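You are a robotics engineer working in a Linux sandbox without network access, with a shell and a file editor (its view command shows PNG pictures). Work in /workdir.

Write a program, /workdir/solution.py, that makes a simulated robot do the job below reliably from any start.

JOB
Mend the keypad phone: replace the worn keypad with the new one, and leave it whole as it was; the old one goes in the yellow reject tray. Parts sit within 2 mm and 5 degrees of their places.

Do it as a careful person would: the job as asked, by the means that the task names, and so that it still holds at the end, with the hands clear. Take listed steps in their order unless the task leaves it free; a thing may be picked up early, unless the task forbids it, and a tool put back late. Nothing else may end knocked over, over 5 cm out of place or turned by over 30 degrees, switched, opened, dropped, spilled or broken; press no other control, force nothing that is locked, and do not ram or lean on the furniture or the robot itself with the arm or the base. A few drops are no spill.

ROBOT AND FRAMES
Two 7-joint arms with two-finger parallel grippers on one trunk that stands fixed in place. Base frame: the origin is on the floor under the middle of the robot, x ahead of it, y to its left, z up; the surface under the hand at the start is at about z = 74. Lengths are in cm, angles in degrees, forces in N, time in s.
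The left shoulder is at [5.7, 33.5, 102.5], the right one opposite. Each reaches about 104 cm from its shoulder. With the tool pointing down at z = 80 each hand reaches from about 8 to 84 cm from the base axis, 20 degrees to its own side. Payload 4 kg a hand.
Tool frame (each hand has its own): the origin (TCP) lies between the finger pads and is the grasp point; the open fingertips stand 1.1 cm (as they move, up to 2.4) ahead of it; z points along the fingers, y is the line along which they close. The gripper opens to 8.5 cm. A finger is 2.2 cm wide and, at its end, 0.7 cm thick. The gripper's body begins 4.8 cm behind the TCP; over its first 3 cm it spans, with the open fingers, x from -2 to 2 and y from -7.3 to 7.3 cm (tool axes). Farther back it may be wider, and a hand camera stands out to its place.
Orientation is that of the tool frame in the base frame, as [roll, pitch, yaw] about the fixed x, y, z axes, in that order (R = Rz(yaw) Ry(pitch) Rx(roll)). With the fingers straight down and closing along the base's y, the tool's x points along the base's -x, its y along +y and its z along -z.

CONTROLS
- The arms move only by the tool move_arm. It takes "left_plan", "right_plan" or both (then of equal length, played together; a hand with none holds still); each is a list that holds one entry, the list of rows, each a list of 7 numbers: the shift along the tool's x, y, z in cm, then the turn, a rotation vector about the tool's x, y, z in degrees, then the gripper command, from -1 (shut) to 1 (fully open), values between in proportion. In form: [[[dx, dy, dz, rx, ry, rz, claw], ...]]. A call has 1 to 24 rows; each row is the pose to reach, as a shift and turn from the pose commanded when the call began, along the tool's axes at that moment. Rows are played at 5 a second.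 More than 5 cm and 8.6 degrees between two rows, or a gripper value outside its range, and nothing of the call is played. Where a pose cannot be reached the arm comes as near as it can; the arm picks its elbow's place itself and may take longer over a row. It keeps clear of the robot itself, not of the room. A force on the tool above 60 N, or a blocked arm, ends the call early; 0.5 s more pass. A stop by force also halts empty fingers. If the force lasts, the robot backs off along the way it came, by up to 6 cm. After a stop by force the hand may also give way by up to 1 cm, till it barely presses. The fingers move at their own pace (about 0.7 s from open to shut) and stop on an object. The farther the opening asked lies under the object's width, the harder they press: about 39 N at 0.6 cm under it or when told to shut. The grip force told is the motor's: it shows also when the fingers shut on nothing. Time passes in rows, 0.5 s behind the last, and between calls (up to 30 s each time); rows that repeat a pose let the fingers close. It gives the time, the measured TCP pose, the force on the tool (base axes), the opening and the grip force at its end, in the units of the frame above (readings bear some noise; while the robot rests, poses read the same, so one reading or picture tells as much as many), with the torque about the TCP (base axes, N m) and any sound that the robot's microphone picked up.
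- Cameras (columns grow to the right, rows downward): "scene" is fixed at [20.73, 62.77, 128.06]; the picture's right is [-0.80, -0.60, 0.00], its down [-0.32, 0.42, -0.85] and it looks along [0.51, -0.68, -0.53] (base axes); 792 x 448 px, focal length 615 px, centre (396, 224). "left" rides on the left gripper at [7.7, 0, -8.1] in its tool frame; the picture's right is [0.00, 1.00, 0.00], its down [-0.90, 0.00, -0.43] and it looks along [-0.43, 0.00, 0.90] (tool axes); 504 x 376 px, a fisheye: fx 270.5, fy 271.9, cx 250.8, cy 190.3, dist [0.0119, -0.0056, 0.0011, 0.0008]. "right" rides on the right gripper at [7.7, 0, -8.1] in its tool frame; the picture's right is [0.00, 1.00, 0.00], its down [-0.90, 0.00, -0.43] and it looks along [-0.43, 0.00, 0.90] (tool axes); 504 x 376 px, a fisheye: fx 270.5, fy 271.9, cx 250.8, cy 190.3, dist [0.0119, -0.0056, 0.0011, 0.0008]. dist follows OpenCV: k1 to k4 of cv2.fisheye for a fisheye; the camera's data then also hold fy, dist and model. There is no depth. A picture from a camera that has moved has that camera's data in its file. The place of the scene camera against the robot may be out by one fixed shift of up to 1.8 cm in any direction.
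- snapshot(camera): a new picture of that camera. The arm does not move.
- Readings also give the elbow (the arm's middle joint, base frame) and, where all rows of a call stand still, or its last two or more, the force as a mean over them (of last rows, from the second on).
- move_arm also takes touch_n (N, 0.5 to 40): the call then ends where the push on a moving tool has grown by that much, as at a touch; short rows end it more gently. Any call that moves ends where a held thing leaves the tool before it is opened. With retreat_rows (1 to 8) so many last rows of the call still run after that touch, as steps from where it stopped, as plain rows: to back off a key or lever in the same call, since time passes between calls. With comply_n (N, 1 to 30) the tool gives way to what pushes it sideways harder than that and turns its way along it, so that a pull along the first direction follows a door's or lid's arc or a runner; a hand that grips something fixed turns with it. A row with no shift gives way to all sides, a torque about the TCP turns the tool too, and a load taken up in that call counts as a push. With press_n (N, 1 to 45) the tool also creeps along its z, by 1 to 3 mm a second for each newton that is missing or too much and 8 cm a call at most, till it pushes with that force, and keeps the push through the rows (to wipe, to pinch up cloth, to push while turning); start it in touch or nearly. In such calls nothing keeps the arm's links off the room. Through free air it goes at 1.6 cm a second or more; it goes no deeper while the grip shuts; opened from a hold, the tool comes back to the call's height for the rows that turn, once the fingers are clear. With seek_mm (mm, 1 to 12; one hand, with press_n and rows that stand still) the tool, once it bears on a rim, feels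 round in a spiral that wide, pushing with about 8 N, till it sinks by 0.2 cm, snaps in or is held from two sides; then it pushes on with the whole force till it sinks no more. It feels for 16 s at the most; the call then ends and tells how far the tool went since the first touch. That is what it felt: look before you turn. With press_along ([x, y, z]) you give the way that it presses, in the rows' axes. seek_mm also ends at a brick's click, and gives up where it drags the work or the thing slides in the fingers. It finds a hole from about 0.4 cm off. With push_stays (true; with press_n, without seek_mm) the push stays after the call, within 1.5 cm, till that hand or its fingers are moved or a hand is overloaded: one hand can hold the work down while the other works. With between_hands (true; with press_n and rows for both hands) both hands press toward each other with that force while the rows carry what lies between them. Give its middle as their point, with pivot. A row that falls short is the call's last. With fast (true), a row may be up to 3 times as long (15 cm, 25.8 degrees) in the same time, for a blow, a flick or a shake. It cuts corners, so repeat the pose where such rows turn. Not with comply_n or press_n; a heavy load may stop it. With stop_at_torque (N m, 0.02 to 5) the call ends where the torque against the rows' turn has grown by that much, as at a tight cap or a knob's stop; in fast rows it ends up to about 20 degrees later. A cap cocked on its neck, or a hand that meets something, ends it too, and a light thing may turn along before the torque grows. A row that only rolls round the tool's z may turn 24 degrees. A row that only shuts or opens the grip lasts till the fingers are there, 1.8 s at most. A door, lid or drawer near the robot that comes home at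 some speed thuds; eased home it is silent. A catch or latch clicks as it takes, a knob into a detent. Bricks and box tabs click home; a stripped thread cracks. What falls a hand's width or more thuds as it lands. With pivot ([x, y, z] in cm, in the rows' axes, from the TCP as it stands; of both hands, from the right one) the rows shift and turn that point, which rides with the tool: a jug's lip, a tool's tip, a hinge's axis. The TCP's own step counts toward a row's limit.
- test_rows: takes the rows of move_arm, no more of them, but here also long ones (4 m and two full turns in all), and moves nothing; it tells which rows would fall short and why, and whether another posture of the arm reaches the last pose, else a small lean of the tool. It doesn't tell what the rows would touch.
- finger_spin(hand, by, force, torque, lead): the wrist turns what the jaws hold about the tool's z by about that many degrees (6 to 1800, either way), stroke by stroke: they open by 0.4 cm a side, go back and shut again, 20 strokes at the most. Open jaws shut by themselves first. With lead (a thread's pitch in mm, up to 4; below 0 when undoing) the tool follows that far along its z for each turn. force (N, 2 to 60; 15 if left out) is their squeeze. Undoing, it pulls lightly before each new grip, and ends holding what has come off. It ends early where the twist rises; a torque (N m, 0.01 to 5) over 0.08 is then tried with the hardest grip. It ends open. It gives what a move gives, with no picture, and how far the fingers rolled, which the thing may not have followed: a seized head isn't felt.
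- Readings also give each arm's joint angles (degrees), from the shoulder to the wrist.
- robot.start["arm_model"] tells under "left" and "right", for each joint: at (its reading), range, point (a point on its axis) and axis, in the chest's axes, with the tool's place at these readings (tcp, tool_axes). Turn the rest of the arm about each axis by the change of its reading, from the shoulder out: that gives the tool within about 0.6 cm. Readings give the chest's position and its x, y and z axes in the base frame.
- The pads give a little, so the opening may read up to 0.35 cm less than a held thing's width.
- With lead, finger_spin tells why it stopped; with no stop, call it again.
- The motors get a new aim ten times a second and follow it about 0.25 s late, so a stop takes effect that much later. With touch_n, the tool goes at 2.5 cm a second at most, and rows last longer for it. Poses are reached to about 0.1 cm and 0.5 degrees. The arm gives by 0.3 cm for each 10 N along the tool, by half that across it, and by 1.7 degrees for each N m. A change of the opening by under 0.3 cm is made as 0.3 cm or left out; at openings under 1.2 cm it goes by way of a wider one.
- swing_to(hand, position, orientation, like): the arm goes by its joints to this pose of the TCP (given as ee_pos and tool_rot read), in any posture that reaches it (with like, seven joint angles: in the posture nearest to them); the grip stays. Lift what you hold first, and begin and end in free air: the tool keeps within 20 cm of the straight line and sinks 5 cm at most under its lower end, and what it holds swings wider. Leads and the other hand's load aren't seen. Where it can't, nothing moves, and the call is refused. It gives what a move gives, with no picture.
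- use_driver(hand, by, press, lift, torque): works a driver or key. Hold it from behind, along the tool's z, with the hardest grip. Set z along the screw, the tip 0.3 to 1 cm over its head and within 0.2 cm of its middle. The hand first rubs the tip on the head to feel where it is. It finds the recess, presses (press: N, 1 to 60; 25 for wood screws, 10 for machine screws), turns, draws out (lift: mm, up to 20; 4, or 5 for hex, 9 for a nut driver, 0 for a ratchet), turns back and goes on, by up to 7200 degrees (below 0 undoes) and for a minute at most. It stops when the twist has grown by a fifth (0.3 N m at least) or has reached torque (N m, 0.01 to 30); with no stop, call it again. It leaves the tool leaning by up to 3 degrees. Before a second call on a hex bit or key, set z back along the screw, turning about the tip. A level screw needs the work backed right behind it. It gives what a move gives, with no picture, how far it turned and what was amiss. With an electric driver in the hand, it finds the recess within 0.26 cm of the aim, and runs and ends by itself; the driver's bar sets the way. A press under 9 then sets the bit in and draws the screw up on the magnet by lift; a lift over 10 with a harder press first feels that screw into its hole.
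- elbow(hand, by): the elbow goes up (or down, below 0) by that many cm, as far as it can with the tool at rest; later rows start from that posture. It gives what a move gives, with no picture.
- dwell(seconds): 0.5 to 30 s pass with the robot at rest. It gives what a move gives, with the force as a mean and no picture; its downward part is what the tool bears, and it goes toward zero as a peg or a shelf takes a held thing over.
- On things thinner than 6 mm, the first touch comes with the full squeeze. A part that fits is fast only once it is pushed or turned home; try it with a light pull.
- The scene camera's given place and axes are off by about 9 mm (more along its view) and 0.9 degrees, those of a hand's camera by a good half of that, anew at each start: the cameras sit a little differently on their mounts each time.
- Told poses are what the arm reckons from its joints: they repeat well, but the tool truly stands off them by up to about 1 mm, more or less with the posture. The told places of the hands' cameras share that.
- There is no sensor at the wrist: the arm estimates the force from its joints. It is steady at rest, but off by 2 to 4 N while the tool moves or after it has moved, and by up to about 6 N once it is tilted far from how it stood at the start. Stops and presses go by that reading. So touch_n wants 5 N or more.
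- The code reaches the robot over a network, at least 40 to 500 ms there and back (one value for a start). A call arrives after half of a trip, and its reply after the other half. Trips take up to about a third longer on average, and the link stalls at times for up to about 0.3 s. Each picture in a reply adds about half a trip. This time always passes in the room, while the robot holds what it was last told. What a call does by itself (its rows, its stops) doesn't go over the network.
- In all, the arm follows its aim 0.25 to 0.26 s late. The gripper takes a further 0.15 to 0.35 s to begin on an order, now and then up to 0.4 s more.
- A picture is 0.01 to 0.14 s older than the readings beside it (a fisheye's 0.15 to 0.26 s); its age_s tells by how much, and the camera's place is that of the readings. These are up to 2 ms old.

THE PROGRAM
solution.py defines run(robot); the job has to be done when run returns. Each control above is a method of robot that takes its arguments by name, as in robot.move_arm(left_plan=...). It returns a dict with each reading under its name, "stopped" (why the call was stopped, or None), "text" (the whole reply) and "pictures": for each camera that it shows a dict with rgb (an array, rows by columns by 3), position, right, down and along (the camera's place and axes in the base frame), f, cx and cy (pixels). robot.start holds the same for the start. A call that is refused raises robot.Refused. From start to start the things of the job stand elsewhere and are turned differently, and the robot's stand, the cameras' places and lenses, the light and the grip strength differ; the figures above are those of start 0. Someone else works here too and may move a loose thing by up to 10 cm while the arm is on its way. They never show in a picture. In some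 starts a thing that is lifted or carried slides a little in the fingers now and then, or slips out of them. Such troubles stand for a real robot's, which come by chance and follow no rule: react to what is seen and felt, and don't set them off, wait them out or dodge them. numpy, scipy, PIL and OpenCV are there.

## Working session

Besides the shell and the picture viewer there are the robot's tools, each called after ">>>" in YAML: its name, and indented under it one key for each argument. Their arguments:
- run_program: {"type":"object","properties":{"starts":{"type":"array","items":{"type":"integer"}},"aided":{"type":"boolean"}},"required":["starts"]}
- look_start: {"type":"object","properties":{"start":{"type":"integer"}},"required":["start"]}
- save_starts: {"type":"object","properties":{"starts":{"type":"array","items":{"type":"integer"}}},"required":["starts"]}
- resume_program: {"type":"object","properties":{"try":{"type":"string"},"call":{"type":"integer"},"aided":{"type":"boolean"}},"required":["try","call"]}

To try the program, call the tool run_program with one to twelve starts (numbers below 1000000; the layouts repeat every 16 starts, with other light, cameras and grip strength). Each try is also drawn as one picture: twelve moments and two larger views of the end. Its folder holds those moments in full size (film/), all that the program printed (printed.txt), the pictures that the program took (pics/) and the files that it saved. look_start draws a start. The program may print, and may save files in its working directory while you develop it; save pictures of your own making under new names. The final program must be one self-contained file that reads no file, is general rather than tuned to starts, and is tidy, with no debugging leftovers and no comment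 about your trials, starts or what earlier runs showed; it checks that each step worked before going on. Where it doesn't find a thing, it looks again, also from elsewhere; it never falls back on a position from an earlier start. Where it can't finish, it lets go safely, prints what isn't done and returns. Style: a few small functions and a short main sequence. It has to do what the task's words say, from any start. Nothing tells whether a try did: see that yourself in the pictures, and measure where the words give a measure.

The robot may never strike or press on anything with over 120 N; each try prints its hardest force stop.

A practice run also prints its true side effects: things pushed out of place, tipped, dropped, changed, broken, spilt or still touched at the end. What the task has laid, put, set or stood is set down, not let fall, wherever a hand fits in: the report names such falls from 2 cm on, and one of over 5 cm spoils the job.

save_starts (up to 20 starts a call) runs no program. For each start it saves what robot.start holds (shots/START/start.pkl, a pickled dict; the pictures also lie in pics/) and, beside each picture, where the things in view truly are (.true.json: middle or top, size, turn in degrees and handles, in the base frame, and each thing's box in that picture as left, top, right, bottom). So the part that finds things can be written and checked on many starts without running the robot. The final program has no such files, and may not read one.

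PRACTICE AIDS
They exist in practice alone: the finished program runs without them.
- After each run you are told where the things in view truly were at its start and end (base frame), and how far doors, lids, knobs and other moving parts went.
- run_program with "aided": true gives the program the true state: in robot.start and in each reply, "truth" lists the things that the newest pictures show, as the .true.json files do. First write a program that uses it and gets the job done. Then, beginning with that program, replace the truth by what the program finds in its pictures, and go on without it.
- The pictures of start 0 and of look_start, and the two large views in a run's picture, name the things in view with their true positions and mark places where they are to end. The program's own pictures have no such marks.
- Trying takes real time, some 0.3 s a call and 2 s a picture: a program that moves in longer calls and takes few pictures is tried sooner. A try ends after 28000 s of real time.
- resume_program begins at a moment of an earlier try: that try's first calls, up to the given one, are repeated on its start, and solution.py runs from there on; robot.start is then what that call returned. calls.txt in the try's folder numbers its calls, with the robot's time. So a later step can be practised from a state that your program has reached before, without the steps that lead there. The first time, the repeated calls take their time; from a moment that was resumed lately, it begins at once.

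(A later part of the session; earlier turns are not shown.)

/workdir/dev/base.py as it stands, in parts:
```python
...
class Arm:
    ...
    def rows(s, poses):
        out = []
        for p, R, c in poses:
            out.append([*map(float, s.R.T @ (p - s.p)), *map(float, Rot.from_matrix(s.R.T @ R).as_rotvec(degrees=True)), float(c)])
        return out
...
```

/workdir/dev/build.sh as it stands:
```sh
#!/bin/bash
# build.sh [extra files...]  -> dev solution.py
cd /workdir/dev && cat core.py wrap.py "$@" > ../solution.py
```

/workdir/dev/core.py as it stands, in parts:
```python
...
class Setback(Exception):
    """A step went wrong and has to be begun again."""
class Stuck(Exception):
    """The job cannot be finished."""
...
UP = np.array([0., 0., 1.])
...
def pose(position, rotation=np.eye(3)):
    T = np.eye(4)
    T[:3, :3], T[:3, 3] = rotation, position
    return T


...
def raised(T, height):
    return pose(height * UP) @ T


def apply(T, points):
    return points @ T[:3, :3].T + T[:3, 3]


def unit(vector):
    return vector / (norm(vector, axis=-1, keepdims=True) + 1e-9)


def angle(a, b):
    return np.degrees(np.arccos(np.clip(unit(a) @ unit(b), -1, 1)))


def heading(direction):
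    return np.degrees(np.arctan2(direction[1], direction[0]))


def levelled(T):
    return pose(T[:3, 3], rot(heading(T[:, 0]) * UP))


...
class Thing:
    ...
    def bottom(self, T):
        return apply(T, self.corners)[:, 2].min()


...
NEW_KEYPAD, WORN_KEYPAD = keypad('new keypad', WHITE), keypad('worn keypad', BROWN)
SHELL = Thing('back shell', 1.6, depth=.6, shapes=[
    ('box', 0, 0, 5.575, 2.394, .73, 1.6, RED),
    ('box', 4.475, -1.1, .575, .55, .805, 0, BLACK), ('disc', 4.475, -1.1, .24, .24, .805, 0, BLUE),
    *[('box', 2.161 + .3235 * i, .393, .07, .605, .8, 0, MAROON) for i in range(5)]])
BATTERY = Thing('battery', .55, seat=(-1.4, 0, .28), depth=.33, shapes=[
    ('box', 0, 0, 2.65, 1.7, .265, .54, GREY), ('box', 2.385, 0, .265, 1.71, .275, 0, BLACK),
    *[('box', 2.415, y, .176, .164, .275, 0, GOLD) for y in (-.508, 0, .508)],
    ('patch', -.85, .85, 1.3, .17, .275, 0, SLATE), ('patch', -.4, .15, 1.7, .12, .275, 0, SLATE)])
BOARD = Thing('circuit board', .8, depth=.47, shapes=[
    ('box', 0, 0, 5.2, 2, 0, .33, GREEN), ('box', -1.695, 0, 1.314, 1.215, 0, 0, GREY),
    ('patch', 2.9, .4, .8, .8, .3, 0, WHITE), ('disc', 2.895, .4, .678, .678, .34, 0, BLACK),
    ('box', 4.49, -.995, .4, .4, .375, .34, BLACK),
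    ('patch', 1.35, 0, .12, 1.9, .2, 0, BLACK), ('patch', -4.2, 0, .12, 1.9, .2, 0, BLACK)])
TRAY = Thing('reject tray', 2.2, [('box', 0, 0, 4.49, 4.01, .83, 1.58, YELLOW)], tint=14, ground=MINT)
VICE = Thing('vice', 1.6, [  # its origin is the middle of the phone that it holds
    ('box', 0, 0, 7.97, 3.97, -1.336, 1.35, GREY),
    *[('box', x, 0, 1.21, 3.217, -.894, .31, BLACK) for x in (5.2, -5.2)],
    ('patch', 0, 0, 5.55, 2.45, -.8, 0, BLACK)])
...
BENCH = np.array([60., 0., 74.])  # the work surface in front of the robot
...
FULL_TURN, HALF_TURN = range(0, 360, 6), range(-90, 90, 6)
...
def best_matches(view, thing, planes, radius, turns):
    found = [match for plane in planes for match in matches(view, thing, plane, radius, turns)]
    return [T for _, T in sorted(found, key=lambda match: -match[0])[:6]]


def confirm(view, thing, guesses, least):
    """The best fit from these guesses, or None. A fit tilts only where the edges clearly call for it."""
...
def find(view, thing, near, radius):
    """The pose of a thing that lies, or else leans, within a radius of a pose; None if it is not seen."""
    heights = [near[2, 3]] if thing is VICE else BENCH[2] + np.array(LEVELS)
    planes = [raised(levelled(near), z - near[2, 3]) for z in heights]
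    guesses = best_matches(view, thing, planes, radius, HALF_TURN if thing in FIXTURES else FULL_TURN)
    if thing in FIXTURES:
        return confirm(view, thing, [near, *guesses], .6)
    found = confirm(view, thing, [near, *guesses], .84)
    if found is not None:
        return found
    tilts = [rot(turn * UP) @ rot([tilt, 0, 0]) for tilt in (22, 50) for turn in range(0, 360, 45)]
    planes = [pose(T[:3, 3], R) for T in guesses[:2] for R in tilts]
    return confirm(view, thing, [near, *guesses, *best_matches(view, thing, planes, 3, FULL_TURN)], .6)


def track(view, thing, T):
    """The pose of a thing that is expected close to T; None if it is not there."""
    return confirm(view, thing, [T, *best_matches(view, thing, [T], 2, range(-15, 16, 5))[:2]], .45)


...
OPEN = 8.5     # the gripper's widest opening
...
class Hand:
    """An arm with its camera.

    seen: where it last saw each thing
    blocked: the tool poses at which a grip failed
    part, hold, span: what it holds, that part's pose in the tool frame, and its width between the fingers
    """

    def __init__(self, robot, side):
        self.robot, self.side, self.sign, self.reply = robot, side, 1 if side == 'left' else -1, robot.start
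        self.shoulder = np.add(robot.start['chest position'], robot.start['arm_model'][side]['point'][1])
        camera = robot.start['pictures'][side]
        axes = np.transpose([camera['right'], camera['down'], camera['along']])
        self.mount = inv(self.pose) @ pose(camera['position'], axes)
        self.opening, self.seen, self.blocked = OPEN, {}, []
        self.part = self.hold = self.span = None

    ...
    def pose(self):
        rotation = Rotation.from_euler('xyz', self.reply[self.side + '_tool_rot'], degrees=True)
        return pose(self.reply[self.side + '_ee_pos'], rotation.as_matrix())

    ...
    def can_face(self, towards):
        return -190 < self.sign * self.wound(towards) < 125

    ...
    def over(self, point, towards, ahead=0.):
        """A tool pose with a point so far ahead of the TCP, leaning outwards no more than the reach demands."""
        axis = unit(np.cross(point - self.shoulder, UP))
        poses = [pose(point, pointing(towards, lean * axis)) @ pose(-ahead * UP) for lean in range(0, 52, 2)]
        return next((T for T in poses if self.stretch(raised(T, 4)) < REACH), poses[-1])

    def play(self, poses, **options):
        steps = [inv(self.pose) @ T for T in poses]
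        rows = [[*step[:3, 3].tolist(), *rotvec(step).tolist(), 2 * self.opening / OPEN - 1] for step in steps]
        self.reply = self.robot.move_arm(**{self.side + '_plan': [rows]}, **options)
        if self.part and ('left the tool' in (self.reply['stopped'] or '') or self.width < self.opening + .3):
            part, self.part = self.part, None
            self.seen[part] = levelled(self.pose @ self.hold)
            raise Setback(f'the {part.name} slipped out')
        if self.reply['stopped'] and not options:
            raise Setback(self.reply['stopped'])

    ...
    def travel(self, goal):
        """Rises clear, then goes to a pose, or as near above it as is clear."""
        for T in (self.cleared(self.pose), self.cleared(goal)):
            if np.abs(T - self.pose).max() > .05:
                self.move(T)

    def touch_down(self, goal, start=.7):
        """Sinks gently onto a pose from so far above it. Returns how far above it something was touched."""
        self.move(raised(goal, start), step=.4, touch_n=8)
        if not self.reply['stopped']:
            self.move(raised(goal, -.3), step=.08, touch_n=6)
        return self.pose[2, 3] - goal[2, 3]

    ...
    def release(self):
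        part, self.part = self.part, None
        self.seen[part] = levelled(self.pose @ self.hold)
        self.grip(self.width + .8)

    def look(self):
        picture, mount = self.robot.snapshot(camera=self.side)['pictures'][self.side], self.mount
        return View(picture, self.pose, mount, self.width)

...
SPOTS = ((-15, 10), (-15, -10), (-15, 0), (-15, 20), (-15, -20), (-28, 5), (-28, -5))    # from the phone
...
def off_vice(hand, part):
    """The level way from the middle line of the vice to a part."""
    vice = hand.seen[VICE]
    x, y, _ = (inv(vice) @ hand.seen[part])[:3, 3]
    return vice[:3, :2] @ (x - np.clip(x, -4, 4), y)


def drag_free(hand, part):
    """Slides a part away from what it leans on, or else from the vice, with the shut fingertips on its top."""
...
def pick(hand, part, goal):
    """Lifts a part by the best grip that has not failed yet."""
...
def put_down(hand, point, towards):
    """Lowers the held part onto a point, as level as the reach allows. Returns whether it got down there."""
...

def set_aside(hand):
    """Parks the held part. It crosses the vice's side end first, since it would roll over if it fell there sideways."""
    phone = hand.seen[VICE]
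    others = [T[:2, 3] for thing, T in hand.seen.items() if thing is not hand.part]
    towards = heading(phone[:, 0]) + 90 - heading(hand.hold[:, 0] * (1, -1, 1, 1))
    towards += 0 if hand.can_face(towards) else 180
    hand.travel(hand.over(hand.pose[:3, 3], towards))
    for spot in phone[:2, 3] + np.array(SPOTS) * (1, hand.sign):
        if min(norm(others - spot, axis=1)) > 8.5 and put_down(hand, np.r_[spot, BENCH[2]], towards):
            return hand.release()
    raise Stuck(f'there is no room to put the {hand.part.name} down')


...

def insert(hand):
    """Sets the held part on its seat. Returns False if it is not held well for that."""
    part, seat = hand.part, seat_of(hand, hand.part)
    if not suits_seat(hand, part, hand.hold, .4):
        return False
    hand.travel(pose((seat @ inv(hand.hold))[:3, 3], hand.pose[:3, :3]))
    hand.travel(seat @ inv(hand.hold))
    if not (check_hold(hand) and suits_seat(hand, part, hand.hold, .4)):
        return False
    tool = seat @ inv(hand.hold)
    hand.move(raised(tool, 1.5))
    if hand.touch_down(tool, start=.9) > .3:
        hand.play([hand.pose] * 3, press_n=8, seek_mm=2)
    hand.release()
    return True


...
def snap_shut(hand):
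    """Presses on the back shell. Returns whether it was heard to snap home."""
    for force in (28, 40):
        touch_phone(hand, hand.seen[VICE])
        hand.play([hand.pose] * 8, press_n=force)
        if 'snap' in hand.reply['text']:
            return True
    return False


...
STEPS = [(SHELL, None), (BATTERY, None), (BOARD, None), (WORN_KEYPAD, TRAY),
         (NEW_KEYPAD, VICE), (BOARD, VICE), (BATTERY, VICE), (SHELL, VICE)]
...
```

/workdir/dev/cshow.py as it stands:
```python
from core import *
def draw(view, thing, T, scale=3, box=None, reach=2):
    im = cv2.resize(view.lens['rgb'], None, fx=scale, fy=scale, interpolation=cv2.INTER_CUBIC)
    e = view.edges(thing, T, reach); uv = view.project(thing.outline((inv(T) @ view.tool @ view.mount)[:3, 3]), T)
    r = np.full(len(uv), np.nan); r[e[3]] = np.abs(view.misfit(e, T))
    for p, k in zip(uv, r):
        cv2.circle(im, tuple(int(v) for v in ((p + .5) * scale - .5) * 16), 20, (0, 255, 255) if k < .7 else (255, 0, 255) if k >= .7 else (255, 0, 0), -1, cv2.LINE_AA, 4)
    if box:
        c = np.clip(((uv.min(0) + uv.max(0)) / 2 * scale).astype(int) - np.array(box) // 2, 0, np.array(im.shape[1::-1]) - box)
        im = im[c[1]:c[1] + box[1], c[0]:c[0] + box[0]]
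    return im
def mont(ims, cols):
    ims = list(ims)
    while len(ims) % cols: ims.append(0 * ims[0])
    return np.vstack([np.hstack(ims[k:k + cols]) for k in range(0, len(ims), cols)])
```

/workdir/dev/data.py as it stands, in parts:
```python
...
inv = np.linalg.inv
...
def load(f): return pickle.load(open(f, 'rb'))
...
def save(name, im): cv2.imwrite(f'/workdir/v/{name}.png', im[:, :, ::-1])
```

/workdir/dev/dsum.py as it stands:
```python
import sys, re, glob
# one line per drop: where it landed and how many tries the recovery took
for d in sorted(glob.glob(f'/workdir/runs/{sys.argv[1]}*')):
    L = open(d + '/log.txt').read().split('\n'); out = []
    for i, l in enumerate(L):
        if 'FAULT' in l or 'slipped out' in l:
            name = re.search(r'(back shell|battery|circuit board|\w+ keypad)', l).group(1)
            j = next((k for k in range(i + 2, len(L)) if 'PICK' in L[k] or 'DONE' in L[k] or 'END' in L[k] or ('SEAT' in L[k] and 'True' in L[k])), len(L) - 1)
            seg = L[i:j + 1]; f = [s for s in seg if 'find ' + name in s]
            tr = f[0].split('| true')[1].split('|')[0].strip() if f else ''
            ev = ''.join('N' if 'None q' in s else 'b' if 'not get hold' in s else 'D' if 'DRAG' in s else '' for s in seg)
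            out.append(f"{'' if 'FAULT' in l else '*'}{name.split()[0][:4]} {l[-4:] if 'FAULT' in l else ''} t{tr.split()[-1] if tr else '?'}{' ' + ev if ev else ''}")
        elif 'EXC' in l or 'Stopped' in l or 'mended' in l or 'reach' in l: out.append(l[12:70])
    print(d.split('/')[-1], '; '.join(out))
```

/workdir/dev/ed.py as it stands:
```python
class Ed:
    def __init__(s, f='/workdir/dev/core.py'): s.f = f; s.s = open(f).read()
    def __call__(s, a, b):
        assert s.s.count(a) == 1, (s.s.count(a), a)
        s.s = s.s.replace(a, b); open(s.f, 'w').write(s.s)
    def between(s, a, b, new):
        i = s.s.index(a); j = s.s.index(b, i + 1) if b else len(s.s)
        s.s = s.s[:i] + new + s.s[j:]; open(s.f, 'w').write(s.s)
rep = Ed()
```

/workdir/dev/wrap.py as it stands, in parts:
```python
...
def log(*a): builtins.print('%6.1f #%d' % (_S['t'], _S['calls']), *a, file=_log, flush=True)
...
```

View /workdir/v/d2.png

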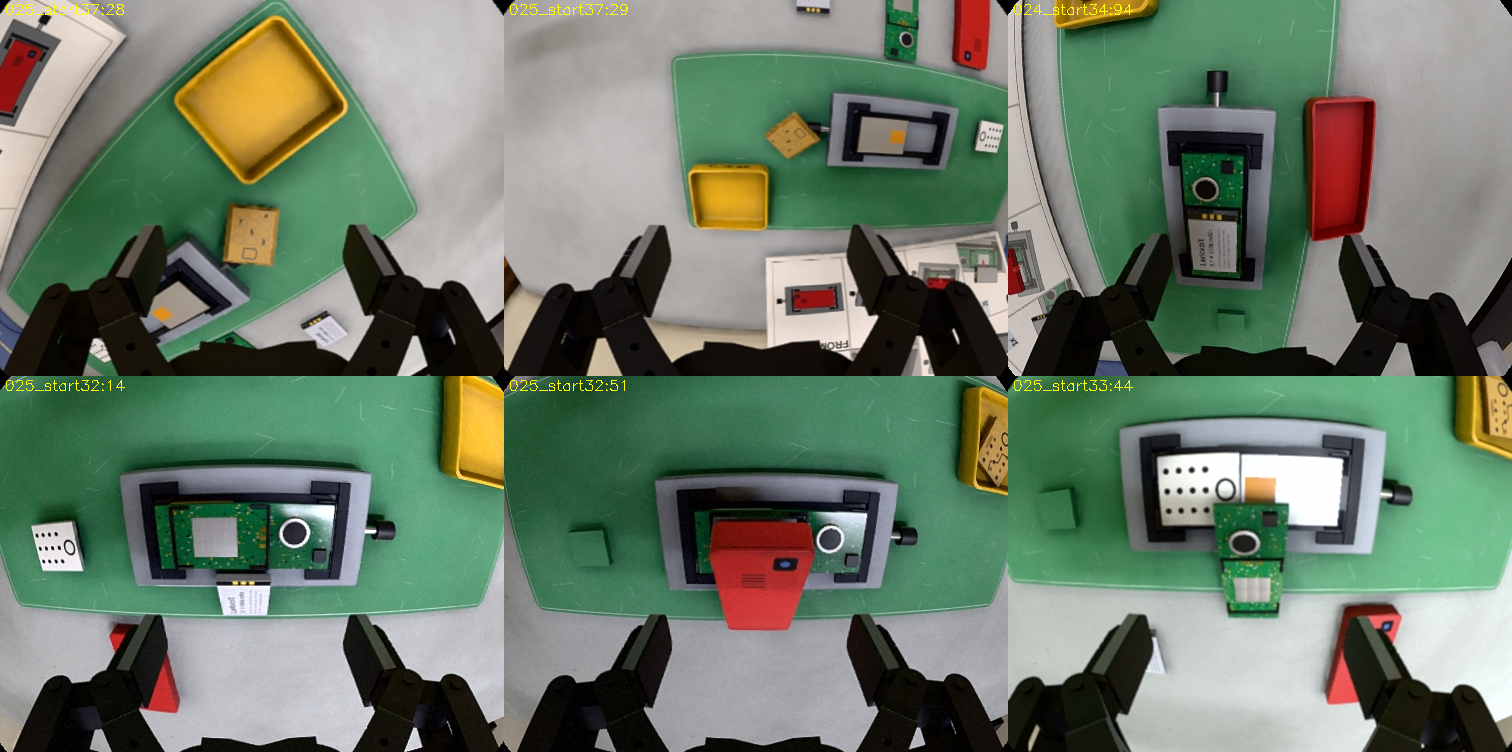

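```bash
cd /workdir/dev && cat > /tmp/e.py <<'EOF'
import sys; sys.path.insert(0, '/workdir/dev')
from ed import rep
rep('''    planes = [pose(T[:3, 3], R) for T in guesses[:2] for R in tilts]
    return confirm(view, thing, [near, *guesses, *best_matches(view, thing, planes, 3, FULL_TURN)], .6)
''', '''    planes = [pose(T[:3, 3], R) for T in (planes[1], *guesses[:2]) for R in tilts]
    return confirm(view, thing, [near, *guesses, *best_matches(view, thing, planes, 3.5, FULL_TURN)], .6)
''')
rep('''        self.opening, self.seen, self.blocked = OPEN, {}, []
''', '''        self.opening, self.seen, self.blocked, self.snapped = OPEN, {}, [], False
''')
rep('''    blocked: the tool poses at which a grip failed
''', '''    blocked: where the fingertips were when a grip failed
    snapped: whether the phone has been heard to snap shut
''')
rep('''        if self.part and ('left the tool' in''', '''        self.snapped |= 'snap' in self.reply['text']
        if self.part and ('left the tool' in''')
rep('''        if 'snap' in hand.reply['text']:
            return True
    return False
''', '''        if hand.snapped:
            break
    return hand.snapped
''')
rep.between('def set_aside(', 'def insert', '''def carry_out(hand, side):
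    """Takes the held part off one side of the vice, end first: were it to fall there sideways, it would roll over."""
    vice = hand.seen[VICE]
    towards = heading(vice[:, 0]) + 90 - heading(hand.hold[:, 0] * (1, -1, 1, 1))
    towards += 0 if hand.can_face(towards) else 180
    x, y, z = (inv(vice) @ hand.pose)[:3, 3]
    hand.travel(hand.over(hand.pose[:3, 3], towards))
    if abs(y) < 3 and abs(x) < 6:
        hand.travel(hand.over(apply(vice, np.array([x, 8.5 * side, z])), towards))
    return towards


def set_aside(hand):
    """Parks the held part on a free spot between the vice and the robot."""
    vice = hand.seen[VICE]
    towards = carry_out(hand, -np.sign(vice[0, 1]))
    others = [T[:2, 3] for thing, T in hand.seen.items() if thing is not hand.part]
    for spot in vice[:2, 3] + np.array(SPOTS) * (1, hand.sign):
        if min(norm(others - spot, axis=1)) > 8.5 and put_down(hand, np.r_[spot, BENCH[2]], towards):
            return hand.release()
    raise Stuck(f'there is no room to put the {hand.part.name} down')


def discard(hand):
    """Lays the held part in the tray. Returns False if the tray is not where it was seen."""
    point = hand.seen[TRAY][:3, 3]
    outwards = unit((point - hand.shoulder) * (1, 1, 0))
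    carry_out(hand, np.sign(apply(inv(hand.seen[VICE]), point)[1]))
    hand.travel(hand.over(point - 5 * outwards + 3 * UP, heading(outwards)))
    tray = track(hand.look(), TRAY, hand.seen[TRAY])
    if tray is None or not put_down(hand, tray[:3, 3] - .7 * UP, heading(outwards)):
        return False
    hand.release()
    return True


''')
EOF
python3 /tmp/e.py
cat > side.py <<'EOF'

# test of the drag: parts are laid or dropped sideways against the vice instead of being parked
import random, zlib
_sa = set_aside; _done = set()
def set_aside(h):
    if h.part in _done or h.part not in (SHELL, BATTERY, BOARD): return _sa(h)
    _done.add(h.part); r = random.Random(int(h.pose[0, 3] * 1000) + len(_done))
    lean = r.random() < .6
    d = r.uniform(3.2, 4.6) if lean else 4.1 + h.part.half[1] + r.uniform(.05, .6)
    h.travel(pose([-d, r.uniform(-2, 2), 0]) @ h.pose)
    if not lean: h.touch_down(raised(h.pose, 74.6 - h.part.bottom(h.pose @ h.hold)))
    log('FAULT drop', h.part.name, 'f %.2f' % d); h.release(); raise Setback('induced')
STEPS[3:] = []
def snap_shut(h): raise Stuck('end of test')
EOF
./build.sh side.py
```

```text
(no output)
```

>>> run_program:
  starts: [48,49,50,53,55,59]
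  aided: true

```text
start 48: the program ran to its end; ended at 352 s after 138 calls; force stops 0; side effects: none; picture: runs/026_start48/film.png
truly, at the start (base frame, cm): new keypad middle [59.5, 26.5, 75.7], turned -90.0 degrees; front shell middle [60.5, 11.5, 77.0], turned -90.0 degrees; back shell middle [60.5, 11.5, 77.6], turned -90.0 degrees; tray top [69.0, -7.5, 75.0], turned -90.0 degrees; phone vice middle [60.5, 10.3, 75.7], turned -90.0 degrees; green job board middle [63.5, 11.5, 74.6], turned -90.0 degrees; yellow reject tray middle [69.0, -7.5, 75.7], turned -90.0 degrees
truly, at the end (base frame, cm): new keypad middle [59.4, 26.5, 75.7], turned -90.0 degrees; circuit board middle [60.5, 11.5, 77.6], turned -90.0 degrees; slim battery middle [60.4, 12.9, 77.9], turned -90.0 degrees; front shell middle [60.5, 11.5, 77.0], turned -90.0 degrees; back shell middle [53.1, 11.8, 75.4], turned -90.0 degrees; worn keypad middle [60.5, 14.4, 76.8], turned -90.0 degrees; tray top [69.0, -7.5, 75.0], turned -90.0 degrees; phone vice middle [60.5, 10.3, 75.7], turned -90.0 degrees; green job board middle [63.5, 11.5, 74.6], turned -90.0 degrees; yellow reject tray middle [69.0, -7.5, 75.7], turned -90.0 degrees; keypad leaflet middle [87.7, 13.2, 87.3], turned -88.0 degrees
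Starting over: induced.
Starting over: the fingers did not get hold of the back shell.
Starting over: the fingers did not get hold of the back shell.
Starting over: the fingers did not get hold of the back shell.
Starting over: the back shell was hemmed in.
Starting over: the back shell was hemmed in.
Starting over: the back shell was hemmed in.
Starting over: the back shell was hemmed in.
Starting over: the back shell was hemmed in.
Starting over: the back shell was hemmed in.
Starting over: the back shell was hemmed in.
Starting over: the back shell was hemmed in.
Starting over: the back shell was hemmed in.
Starting over: the back shell was hemmed in.
Starting over: the fingers did not get hold of the back shell.
Starting over: the back shell was hemmed in.
Stopped: the back shell does not get there. Not put in place:

start 49: the program ran to its end; ended at 227 s after 63 calls; force stops 0; side effects: none; picture: runs/026_start49/film.png
truly, at the start (base frame, cm): new keypad middle [69.5, 11.5, 75.7], turned -90.0 degrees; front shell middle [70.5, -3.5, 77.0], turned -90.0 degrees; back shell middle [70.5, -3.5, 77.6], turned -90.0 degrees; tray top [79.0, -22.5, 75.0], turned -90.0 degrees
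truly, at the end (base frame, cm): new keypad middle [69.5, 11.5, 75.7], turned -90.0 degrees; circuit board middle [70.5, -3.5, 77.6], turned -90.0 degrees; slim battery middle [70.5, -2.1, 77.9], turned -90.0 degrees; front shell middle [70.5, -3.5, 77.0], turned -90.0 degrees; back shell middle [64.2, -3.7, 77.0], turned -90.0 degrees; tray top [79.0, -22.5, 75.0], turned -90.0 degrees; phone vice middle [70.5, -4.7, 75.7], turned -90.0 degrees; green job board middle [73.5, -3.5, 74.6], turned -90.0 degrees; yellow reject tray middle [79.0, -22.5, 75.7], turned -90.0 degrees; microfibre cloth middle [48.3, 61.2, 75.8], its own corners [[45.5, 64.6, 74.1], [41.1, 54.6, 74.1], [46.4, 54.8, 74.1], [59.2, 68.7, 74.1]], 35% lying open; keypad leaflet middle [95.9, 0.1, 87.3], turned -90.0 degrees
Starting over: induced.
Stopped: the back shell is nowhere to be seen. Not put in place:

start 50: the program ran to its end; ended at 321 s after 74 calls; force stops 0; side effects: none; picture: runs/026_start50/film.png
truly, at the start (base frame, cm): new keypad middle [59.5, 11.5, 75.7], turned -90.0 degrees; front shell middle [60.5, -3.5, 77.0], turned -90.0 degrees; back shell middle [60.5, -3.5, 77.6], turned -90.0 degrees; tray top [69.0, -22.5, 75.0], turned -90.0 degrees; phone vice middle [60.5, -4.7, 75.7], turned -90.0 degrees; yellow reject tray middle [69.0, -22.5, 75.7], turned -90.0 degrees; green job board middle [63.5, -3.5, 74.6], turned -90.0 degrees
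truly, at the end (base frame, cm): new keypad middle [59.5, 11.5, 75.7], turned -90.0 degrees; circuit board middle [60.5, -3.5, 77.6], turned -90.0 degrees; slim battery middle [60.5, -2.1, 77.9], turned -90.0 degrees; front shell middle [60.5, -3.5, 77.0], turned -90.0 degrees; back shell middle [54.7, -5.2, 77.0], turned -90.0 degrees; tray top [69.0, -22.5, 75.0], turned -90.0 degrees; phone vice middle [60.5, -4.7, 75.7], turned -90.0 degrees; green job board middle [63.5, -3.5, 74.6], turned -90.0 degrees; yellow reject tray middle [69.0, -22.5, 75.7], turned -90.0 degrees; microfibre cloth middle [38.4, 61.1, 75.8], its own corners [[35.5, 64.6, 74.1], [31.1, 54.6, 74.1], [36.4, 54.7, 74.1], [49.2, 68.7, 74.1]], 35% lying open; keypad leaflet middle [88.7, -2.4, 87.3], turned -89.0 degrees
Starting over: induced.
Stopped: the back shell is nowhere to be seen. Not put in place:

start 53: the program ran to its end; ended at 191 s after 55 calls; force stops 0; side effects: none; picture: runs/026_start53/film.png
truly, at the start (base frame, cm): new keypad middle [59.5, 21.5, 75.7], turned -90.0 degrees; front shell middle [60.5, 6.5, 77.0], turned -90.0 degrees; back shell middle [60.5, 6.5, 77.6], turned -90.0 degrees; tray top [69.0, -12.5, 75.0], turned -90.0 degrees; yellow reject tray middle [69.0, -12.5, 75.7], turned -90.0 degrees; phone vice middle [60.5, 5.3, 75.7], turned -90.0 degrees; green job board middle [63.5, 6.5, 74.6], turned -90.0 degrees; keypad leaflet middle [87.5, 13.6, 87.3], turned -86.0 degrees
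truly, at the end (base frame, cm): new keypad middle [59.5, 21.5, 75.7], turned -90.0 degrees; circuit board middle [60.5, 6.5, 77.6], turned -90.0 degrees; slim battery middle [60.5, 7.9, 77.9], turned -90.0 degrees; front shell middle [60.5, 6.5, 77.0], turned -90.0 degrees; back shell middle [49.6, 7.2, 75.1], turned -96.0 degrees; worn keypad middle [60.5, 9.4, 76.8], turned -90.0 degrees; tray top [69.0, -12.5, 75.0], turned -90.0 degrees; phone vice middle [60.5, 5.3, 75.7], turned -90.0 degrees; green job board middle [63.5, 6.5, 74.6], turned -90.0 degrees; yellow reject tray middle [69.0, -12.5, 75.7], turned -90.0 degrees; keypad leaflet middle [87.5, 13.6, 87.3], turned -86.0 degrees
Starting over: induced.
Stopped: the back shell is nowhere to be seen. Not put in place:

start 55: the program ran to its end; ended at 320 s after 142 calls; force stops 0; side effects: none; picture: runs/026_start55/film.png
truly, at the start (base frame, cm): new keypad middle [64.5, 21.5, 75.7], turned -90.0 degrees; front shell middle [65.5, 6.5, 77.0], turned -90.0 degrees; back shell middle [65.5, 6.5, 77.6], turned -90.0 degrees; tray top [74.0, -12.5, 75.0], turned -90.0 degrees; phone vice middle [65.5, 5.3, 75.7], turned -90.0 degrees; green job board middle [68.5, 6.5, 74.6], turned -90.0 degrees
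truly, at the end (base frame, cm): new keypad middle [64.4, 21.5, 75.7], turned -90.0 degrees; circuit board middle [65.5, 6.5, 77.6], turned -90.0 degrees; slim battery middle [65.4, 7.9, 77.9], turned -90.0 degrees; front shell middle [65.5, 6.5, 77.0], turned -90.0 degrees; back shell middle [58.1, 6.9, 75.4], turned -90.0 degrees; worn keypad middle [65.5, 9.4, 76.8], turned -90.0 degrees; tray top [74.0, -12.5, 75.0], turned -90.0 degrees; phone vice middle [65.5, 5.3, 75.7], turned -90.0 degrees; green job board middle [68.5, 6.5, 74.6], turned -90.0 degrees; yellow reject tray middle [74.0, -12.5, 75.7], turned -90.0 degrees; keypad leaflet middle [92.9, 0.3, 87.3], turned -95.0 degrees
Starting over: induced.
Starting over: the fingers did not get hold of the back shell.
Starting over: the fingers did not get hold of the back shell.
Starting over: the fingers did not get hold of the back shell.
Starting over: the back shell was hemmed in.
Starting over: the back shell was hemmed in.
Starting over: the back shell was hemmed in.
Starting over: the back shell was hemmed in.
Starting over: the back shell was hemmed in.
Starting over: the back shell was hemmed in.
Starting over: the back shell was hemmed in.
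Starting over: the back shell was hemmed in.
Starting over: the back shell was hemmed in.
Starting over: the back shell was hemmed in.
Starting over: the back shell was hemmed in.
Starting over: the back shell was hemmed in.
Stopped: the back shell does not get there. Not put in place:

start 59: the program ran to its end; ended at 193 s after 54 calls; force stops 0; side effects: none; picture: runs/026_start59/film.png
truly, at the start (base frame, cm): new keypad middle [69.5, 21.5, 75.7], turned -90.0 degrees; front shell middle [70.5, 6.5, 77.0], turned -90.0 degrees; back shell middle [70.5, 6.5, 77.6], turned -90.0 degrees; tray top [79.0, -12.5, 75.0], turned -90.0 degrees; yellow reject tray middle [79.0, -12.5, 75.7], turned -90.0 degrees; phone vice middle [70.5, 5.3, 75.7], turned -90.0 degrees; green job board middle [73.5, 6.5, 74.6], turned -90.0 degrees
truly, at the end (base frame, cm): new keypad middle [69.5, 21.5, 75.7], turned -90.0 degrees; circuit board middle [70.5, 6.5, 77.6], turned -90.0 degrees; slim battery middle [70.5, 7.9, 77.9], turned -90.0 degrees; front shell middle [70.5, 6.5, 77.0], turned -90.0 degrees; back shell middle [60.2, 5.8, 75.1], turned -90.0 degrees; worn keypad middle [70.5, 9.4, 76.8], turned -90.0 degrees; tray top [79.0, -12.5, 75.0], turned -90.0 degrees; phone vice middle [70.5, 5.3, 75.7], turned -90.0 degrees; green job board middle [73.5, 6.5, 74.6], turned -90.0 degrees; yellow reject tray middle [79.0, -12.5, 75.7], turned -90.0 degrees; keypad leaflet middle [96.5, 0.7, 87.3], turned -91.0 degrees
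Starting over: induced.
Stopped: the back shell is nowhere to be seen. Not put in place:
```

```bash
cd /workdir && python3 dev/dsum.py 026; grep -h -B3 -A3 DRAG runs/026_*/log.txt | grep -v "PRINT" | cut -c1-150 | head -60
```

```text
026_start48 back 6.55 t0 bbbDDDDDDDDDDbD; PRINT Stopped: the back shell does not get there. Not put 
026_start49 back 3.97 t90 NNNNNNN; RINT Stopped: the back shell is nowhere to be seen. Not pu
026_start50 back 3.68 t90 NNNNNNNNNNN; RINT Stopped: the back shell is nowhere to be seen. Not pu
026_start53 back 4.56 t174 NNNNNNN; RINT Stopped: the back shell is nowhere to be seen. Not pu
026_start55 back 6.99 t0 bbbDDDDDDDDDDDD; PRINT Stopped: the back shell does not get there. Not put 
026_start59 back 4.32 t173 NNNNNNN; RINT Stopped: the back shell is nowhere to be seen. Not pu
 134.5 #56    find back shell [53.89 11.92 75.47] yaw -90.2 tilt 0.0 q 1.00 | true [53.9, 11.9, 75.4] -90.0 0 | pic 14
 145.4 #59    touch_down gap 0.25 xy err [0.03 0.02] [0.7, -0.9, 1.7] lean 0 stretch 52.7 stopped
 150.2 #60 DRAG back shell [49.92 11.96 77.52] [1.7, 1.5, -0.6] None
 152.9 #63    find back shell [53.76 11.91 75.41] yaw -90.1 tilt 0.0 q 1.00 | true [53.8, 11.9, 75.4] -90.0 0 | pic 15
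 163.7 #66    touch_down gap 0.32 xy err [0.05 0.06] [1.7, 2.4, 1.5] lean 0 stretch 52.6 stopped
 168.5 #67 DRAG back shell [49.73 12.   77.4 ] [1.7, 1.1, 0.7] None
 171.3 #70    find back shell [53.65 11.9  75.4 ] yaw -90.2 tilt 0.0 q 1.00 | true [53.7, 11.9, 75.4] -90.0 0 | pic 16
 182.6 #73    touch_down gap 0.30 xy err [ 0.02 -0.01] [1.6, 0.7, -0.1] lean 0 stretch 52.5 stopped
 187.4 #74 DRAG back shell [49.65 11.89 77.6 ] [1.3, 1.0, -0.4] None
 190.2 #77    find back shell [53.6  11.87 75.4 ] yaw -90.2 tilt 0.0 q 1.00 | true [53.6, 11.9, 75.4] -90.0 0 | pic 17
 201.4 #80    touch_down gap 0.32 xy err [ 0.02 -0.07] [0.3, -0.4, 0.7] lean 0 stretch 52.5 stopped
 206.2 #81 DRAG back shell [49.6  11.82 77.52] [2.0, 1.0, 0.4] None
 209.0 #84    find back shell [53.5  11.87 75.42] yaw -90.1 tilt 0.0 q 1.00 | true [53.5, 11.9, 75.4] -90.0 0 | pic 18
 220.2 #87    touch_down gap 0.32 xy err [ 0.   -0.01] [0.6, -1.1, 0.9] lean 0 stretch 52.4 stopped
 225.0 #88 DRAG back shell [49.49 11.89 77.24] [2.2, 0.9, 0.3] None
 227.8 #91    find back shell [53.46 11.83 75.41] yaw -90.1 tilt 0.0 q 1.00 | true [53.5, 11.9, 75.4] -90.0 0 | pic 19
 239.3 #94    touch_down gap 0.31 xy err [ 0.04 -0.01] [0.9, 0.0, 1.3] lean 0 stretch 52.4 stopped
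 244.1 #95 DRAG back shell [49.48 11.82 77.49] [1.7, 0.4, -1.2] None
 247.1 #98    find back shell [53.4  11.86 75.4 ] yaw -90.1 tilt 0.0 q 1.00 | true [53.4, 11.8, 75.4] -90.0 0 | pic 20
 258.0 #101    touch_down gap 0.33 xy err [-0.03 -0.02] [1.9, 0.9, 1.0] lean 0 stretch 52.3 stopped
 262.8 #102 DRAG back shell [49.43 11.88 77.51] [2.2, 0.5, -0.6] None
 265.5 #105    find back shell [53.32 11.8  75.42] yaw -90.1 tilt 0.0 q 1.00 | true [53.3, 11.8, 75.4] -90.0 0 | pic 21
 276.5 #108    touch_down gap 0.32 xy err [0.04 0.05] [2.5, 1.4, 1.3] lean 0 stretch 52.3 stopped
 281.3 #109 DRAG back shell [49.36 11.78 77.41] [2.0, 1.5, -0.3] None
 284.1 #112    find back shell [53.25 11.83 75.41] yaw -90.2 tilt 0.0 q 1.00 | true [53.3, 11.8, 75.4] -90.0 0 | pic 22
 294.0 #114    touch_down gap 0.31 xy err [ 0.03 -0.  ] [1.7, 1.6, 1.1] lean 0 stretch 52.2 stopped
 298.7 #115 DRAG back shell [49.32 11.84 77.47] [2.6, 0.0, -1.2] None
 301.5 #118    find back shell [53.21 11.81 75.4 ] yaw -90.1 tilt 0.0 q 1.00 | true [53.2, 11.8, 75.4] -90.0 0 | pic 23
 314.6 #122    touch_down gap 0.31 xy err [ 0.01 -0.03] [0.4, 0.1, 0.5] lean 0 stretch 52.2 stopped
 319.3 #123 DRAG back shell [49.2  11.85 77.41] [1.8, 0.8, -0.2] None
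 322.6 #126    find back shell [53.16 11.78 75.39] yaw -90.1 tilt 0.0 q 1.00 | true [53.2, 11.8, 75.4] -90.0 0 | pic 24
 333.1 #132    find back shell [53.19 11.79 75.39] yaw -90.1 tilt 0.0 q 1.00 | true [53.2, 11.8, 75.4] -90.0 0 | pic 25
 343.0 #134    touch_down gap 0.33 xy err [-0.01 -0.03] [2.5, 1.7, -0.3] lean 0 stretch 52.2 stopped
 347.8 #135 DRAG back shell [49.24 11.84 77.58] [0.9, -0.4, 0.4] None
 352.2 #138 joints left [ -65.7   26.4 -100.9   57.6  -20.8   48.5 -156.6] [ 29.3  62.7  50.9  98.1  57.1  92.5 142.1]
--
 116.2 #58    find back shell [58.94  7.16 75.39] yaw -88.6 tilt 0.0 q 1.00 | true [58.9, 7.1, 75.4] -89.0 0 | pic 14
 125.4 #61    touch_down gap 0.31 xy err [0.02 0.01] [-2.0, 0.5, 1.6] lean 0 stretch 59.6 stopped
 130.0 #62 DRAG back shell [54.95  7.21 77.57] [-0.2, -2.6, -0.1] None
 132.3 #65    find back shell [58.78  7.11 75.38] yaw -89.4 tilt 0.0 q 1.00 | true [58.8, 7.1, 75.4] -90.0 0 | pic 15
 143.7 #69    touch_down gap 0.32 xy err [-0.    0.02] [0.5, -1.1, 1.3] lean 0 stretch 59.5 stopped
 148.2 #70 DRAG back shell [54.77  7.14 77.61] [0.0, 0.3, 1.1] None
 150.6 #73    find back shell [58.68  7.11 75.42] yaw -89.6 tilt 0.0 q 1.00 | true [58.6, 7.1, 75.4] -90.0 0 | pic 16
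 160.6 #76    touch_down gap 0.30 xy err [-0.02 -0.03] [-1.5, 0.1, 1.1] lean 0 stretch 59.4 stopped
 165.2 #77 DRAG back shell [54.68  7.16 77.53] [0.7, -0.6, 1.1] None
 167.5 #80    find back shell [58.59  7.05 75.44] yaw -89.8 tilt 0.0 q 0.99 | true [58.6, 7.0, 75.4] -90.0 0 | pic 17
 177.6 #83    touch_down gap 0.26 xy err [-0.06 -0.01] [-1.2, -0.2, 2.2] lean 0 stretch 59.3 stopped
 182.1 #84 DRAG back shell [54.63  7.06 77.54] [-0.9, -1.7, -0.6] None
 184.4 #87    find back shell [58.5   7.08 75.39] yaw -89.8 tilt 0.0 q 1.00 | true [58.5, 7.0, 75.4] -90.0 0 | pic 18
 195.5 #91    touch_down gap 0.32 xy err [-0.05 -0.06] [-0.7, -1.2, 1.2] lean 0 stretch 59.2 stopped
 200.0 #92 DRAG back shell [54.44  7.04 77.51] [-1.7, -1.2, 0.5] None
 202.3 #95    find back shell [58.43  7.09 75.41] yaw -89.8 tilt 0.0 q 1.00 | true [58.4, 7.0, 75.4] -90.0 0 | pic 19
 212.5 #98    touch_down gap 0.30 xy err [-0.   -0.01] [0.4, -2.3, 1.1] lean 0 stretch 59.2 stopped
 217.1 #99 DRAG back shell [54.41  7.06 77.47] [-1.1, -1.7, 0.2] None
 219.4 #102    find back shell [58.42  7.05 75.47] yaw -89.8 tilt 0.0 q 1.00 | true [58.4, 7.0, 75.4] -90.0 0 | pic 20
 229.3 #105    touch_down gap 0.22 xy err [ 0.05 -0.03] [-1.1, -1.2, 0.3] lean 0 stretch 59.2 stopped
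 233.9 #106 DRAG back shell [54.47  7.   77.52] [-0.2, 0.1, 0.6] None
 236.2 #109    find back shell [58.34  7.06 75.4 ] yaw -89.7 tilt 0.0 q 1.00 | true [58.3, 7.0, 75.4] -90.0 0 | pic 21
 246.5 #112    touch_down gap 0.32 xy err [0.01 0.01] [-1.6, -2.0, 2.1] lean 0 stretch 59.1 stopped
 251.1 #113 DRAG back shell [54.38  7.05 77.45] [-0.4, -0.3, 1.1] None
```

```bash
cd /workdir/dev && cat > /tmp/e.py <<'EOF'
import sys; sys.path.insert(0, '/workdir/dev')
from ed import rep
rep.between('def off_vice(', 'def pick(', '')
rep('''    cost, tool, width = options[0]
    if cost >= 60 and norm(off_vice(hand, part)) > 2.5:
        drag_free(hand, part)
        raise Setback(f'the {part.name} was hemmed in')
''', '''    _, tool, width = options[0]
''')
rep('''    return norm(off_vice(hand, part)) > 10 and part.bottom(place) < BENCH[2] + 1 and angle(place[:3, 2], UP) < 10
''', '''    clear_of_vice = abs((inv(hand.seen[VICE]) @ place)[1, 3]) > 11
    return clear_of_vice and part.bottom(place) < BENCH[2] + 1 and angle(place[:3, 2], UP) < 10
''')
rep.between('GRIPS =', 'def seat_of', '''GRIPS = ((0, 0), (180, 0), (90, 0), (270, 0), (0, .6), (0, -.6), (180, .6), (180, -.6))  # turn, shift along the part
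SPOTS = ((-15, 16), (-15, -16), (-15, 0), (-27, 8), (-27, -8), (-15, 27), (-27, 22))     # from the phone


''')
EOF
python3 /tmp/e.py; sed -i '/drag_free/d' wrap.py
cat > drop.py <<'EOF'

import random, zlib
_R = {}
def FAULT(p, kw):
    side = 'left' if 'left_plan' in kw else 'right'; h = _S.get(side)
    if not _R:
        _R['r'] = random.Random(zlib.crc32(p.start['pictures']['scene']['rgb'].tobytes())); _R['n'] = {}
    if not h or not h.part or len(kw) > 1: return
    R = _R['r']; rows = kw[side + '_plan'][0]; goal = np.array(rows[-1])
    if norm(goal[:2]) < 3: return
    fs = np.linspace(0, 1, 60); P = apply(h.pose, fs[:, None] * goal[:3])
    q = apply(inv(h.seen[VICE]), P); d = np.maximum(np.abs(q[:, 1]), np.abs(q[:, 0]) - 3.3)
    zone = (d > 2) & (d < 5.5); kind = 'in' if d[-1] < d[0] else 'out'
    if h.part is WORN_KEYPAD and not zone.any():
        t = np.abs(apply(inv(h.seen[TRAY]), P)[:, :2]).max(1); zone = (t > 2.5) & (t < 5.5); kind = 'tray'
    key = (h.part.name, kind); small = h.part not in (SHELL, BOARD)
    if not zone.any() or _R['n'].get(key, 0) >= (3 if small and kind != 'out' else 1): return
    _R['n'][key] = _R['n'].get(key, 0) + 1
    if not small and R.random() < .5: return
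    op = 2 * (h.width + .5) / OPEN - 1; f = R.choice(fs[zone].tolist()); n = len(rows) - 1
    if R.random() < .5:
        m = max(1, int(np.ceil(f * n)))
        part = [[*(goal[:6] * f * (i + 1) / m).tolist(), rows[0][6]] for i in range(m)]
        part += [part[-1][:6] + [op]] * 3; how = 'rest'
    else:
        k = max(0, int(round(f * n + R.uniform(-1.5, 0))))
        part = [r if i < k else r[:6] + [op] for i, r in enumerate(rows)] + [rows[-1][:6] + [op]] * 2; how = 'move'
    log('FAULT drop', h.part.name, kind, how)
    r = p.r.move_arm(**{side + '_plan': [part]}); h.reply = r
    pt, h.part = h.part, None; h.seen[pt] = levelled(h.pose @ h.hold); h.opening = h.width
    raise Setback('induced')
_pr = print
def print(*a):
    log('PRINT', *a)
    if 'over' not in a[0]: builtins.print(*a)
EOF
./build.sh drop.py; ls ../shots | head -20 | tr '\n' ' '; python3 - <<'EOF'
import pickle, numpy as np, cv2, sys, glob, json
sys.path.insert(0,'/workdir/dev')
from data import save
from cshow import mont
PH={0:(60.5,11.5),3:(60.5,11.5),1:(70.5,-3.5),13:(70.5,-3.5),2:(60.5,-3.5),4:(60.5,-3.5),5:(60.5,6.5),6:(60.5,-8.5),7:(65.5,6.5),9:(65.5,6.5),8:(65.5,-8.5),10:(65.5,1.5),12:(65.5,1.5),14:(65.5,1.5),11:(70.5,6.5),15:(70.5,11.5)}
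SP=((-15, 16), (-15, -16), (-15, 0), (-27, 8), (-27, -8), (-15, 27), (-27, 22))
ims=[]
for s in range(16):
    st=pickle.load(open(f'/workdir/shots/{s}/start.pkl','rb')); p=st['pictures']['scene']; im=p['rgb'].copy()
    X,Y=PH[s]; sg=1 if Y>0 else -1
    for k,(a,b) in enumerate(SP):
        P=np.array([[X+a+u,Y+b*sg+v,74] for u,v in((-6,-3),(6,-3),(6,3),(-6,3))])-p['position']
        uv=np.c_[P@p['right'],P@p['down']]/(P@p['along'])[:,None]*p['f']+(p['cx'],p['cy'])
        cv2.polylines(im,[uv.astype(np.int32)],True,(255,0,0) if k<3 else (0,0,255),2)
    ims.append(cv2.resize(im,None,fx=.5,fy=.5,interpolation=cv2.INTER_AREA))
save('spots',mont(ims,4))
EOF
```

```text
0 1 10 11 12 13 14 15 2 3 4 5 6 7 8 9 
```

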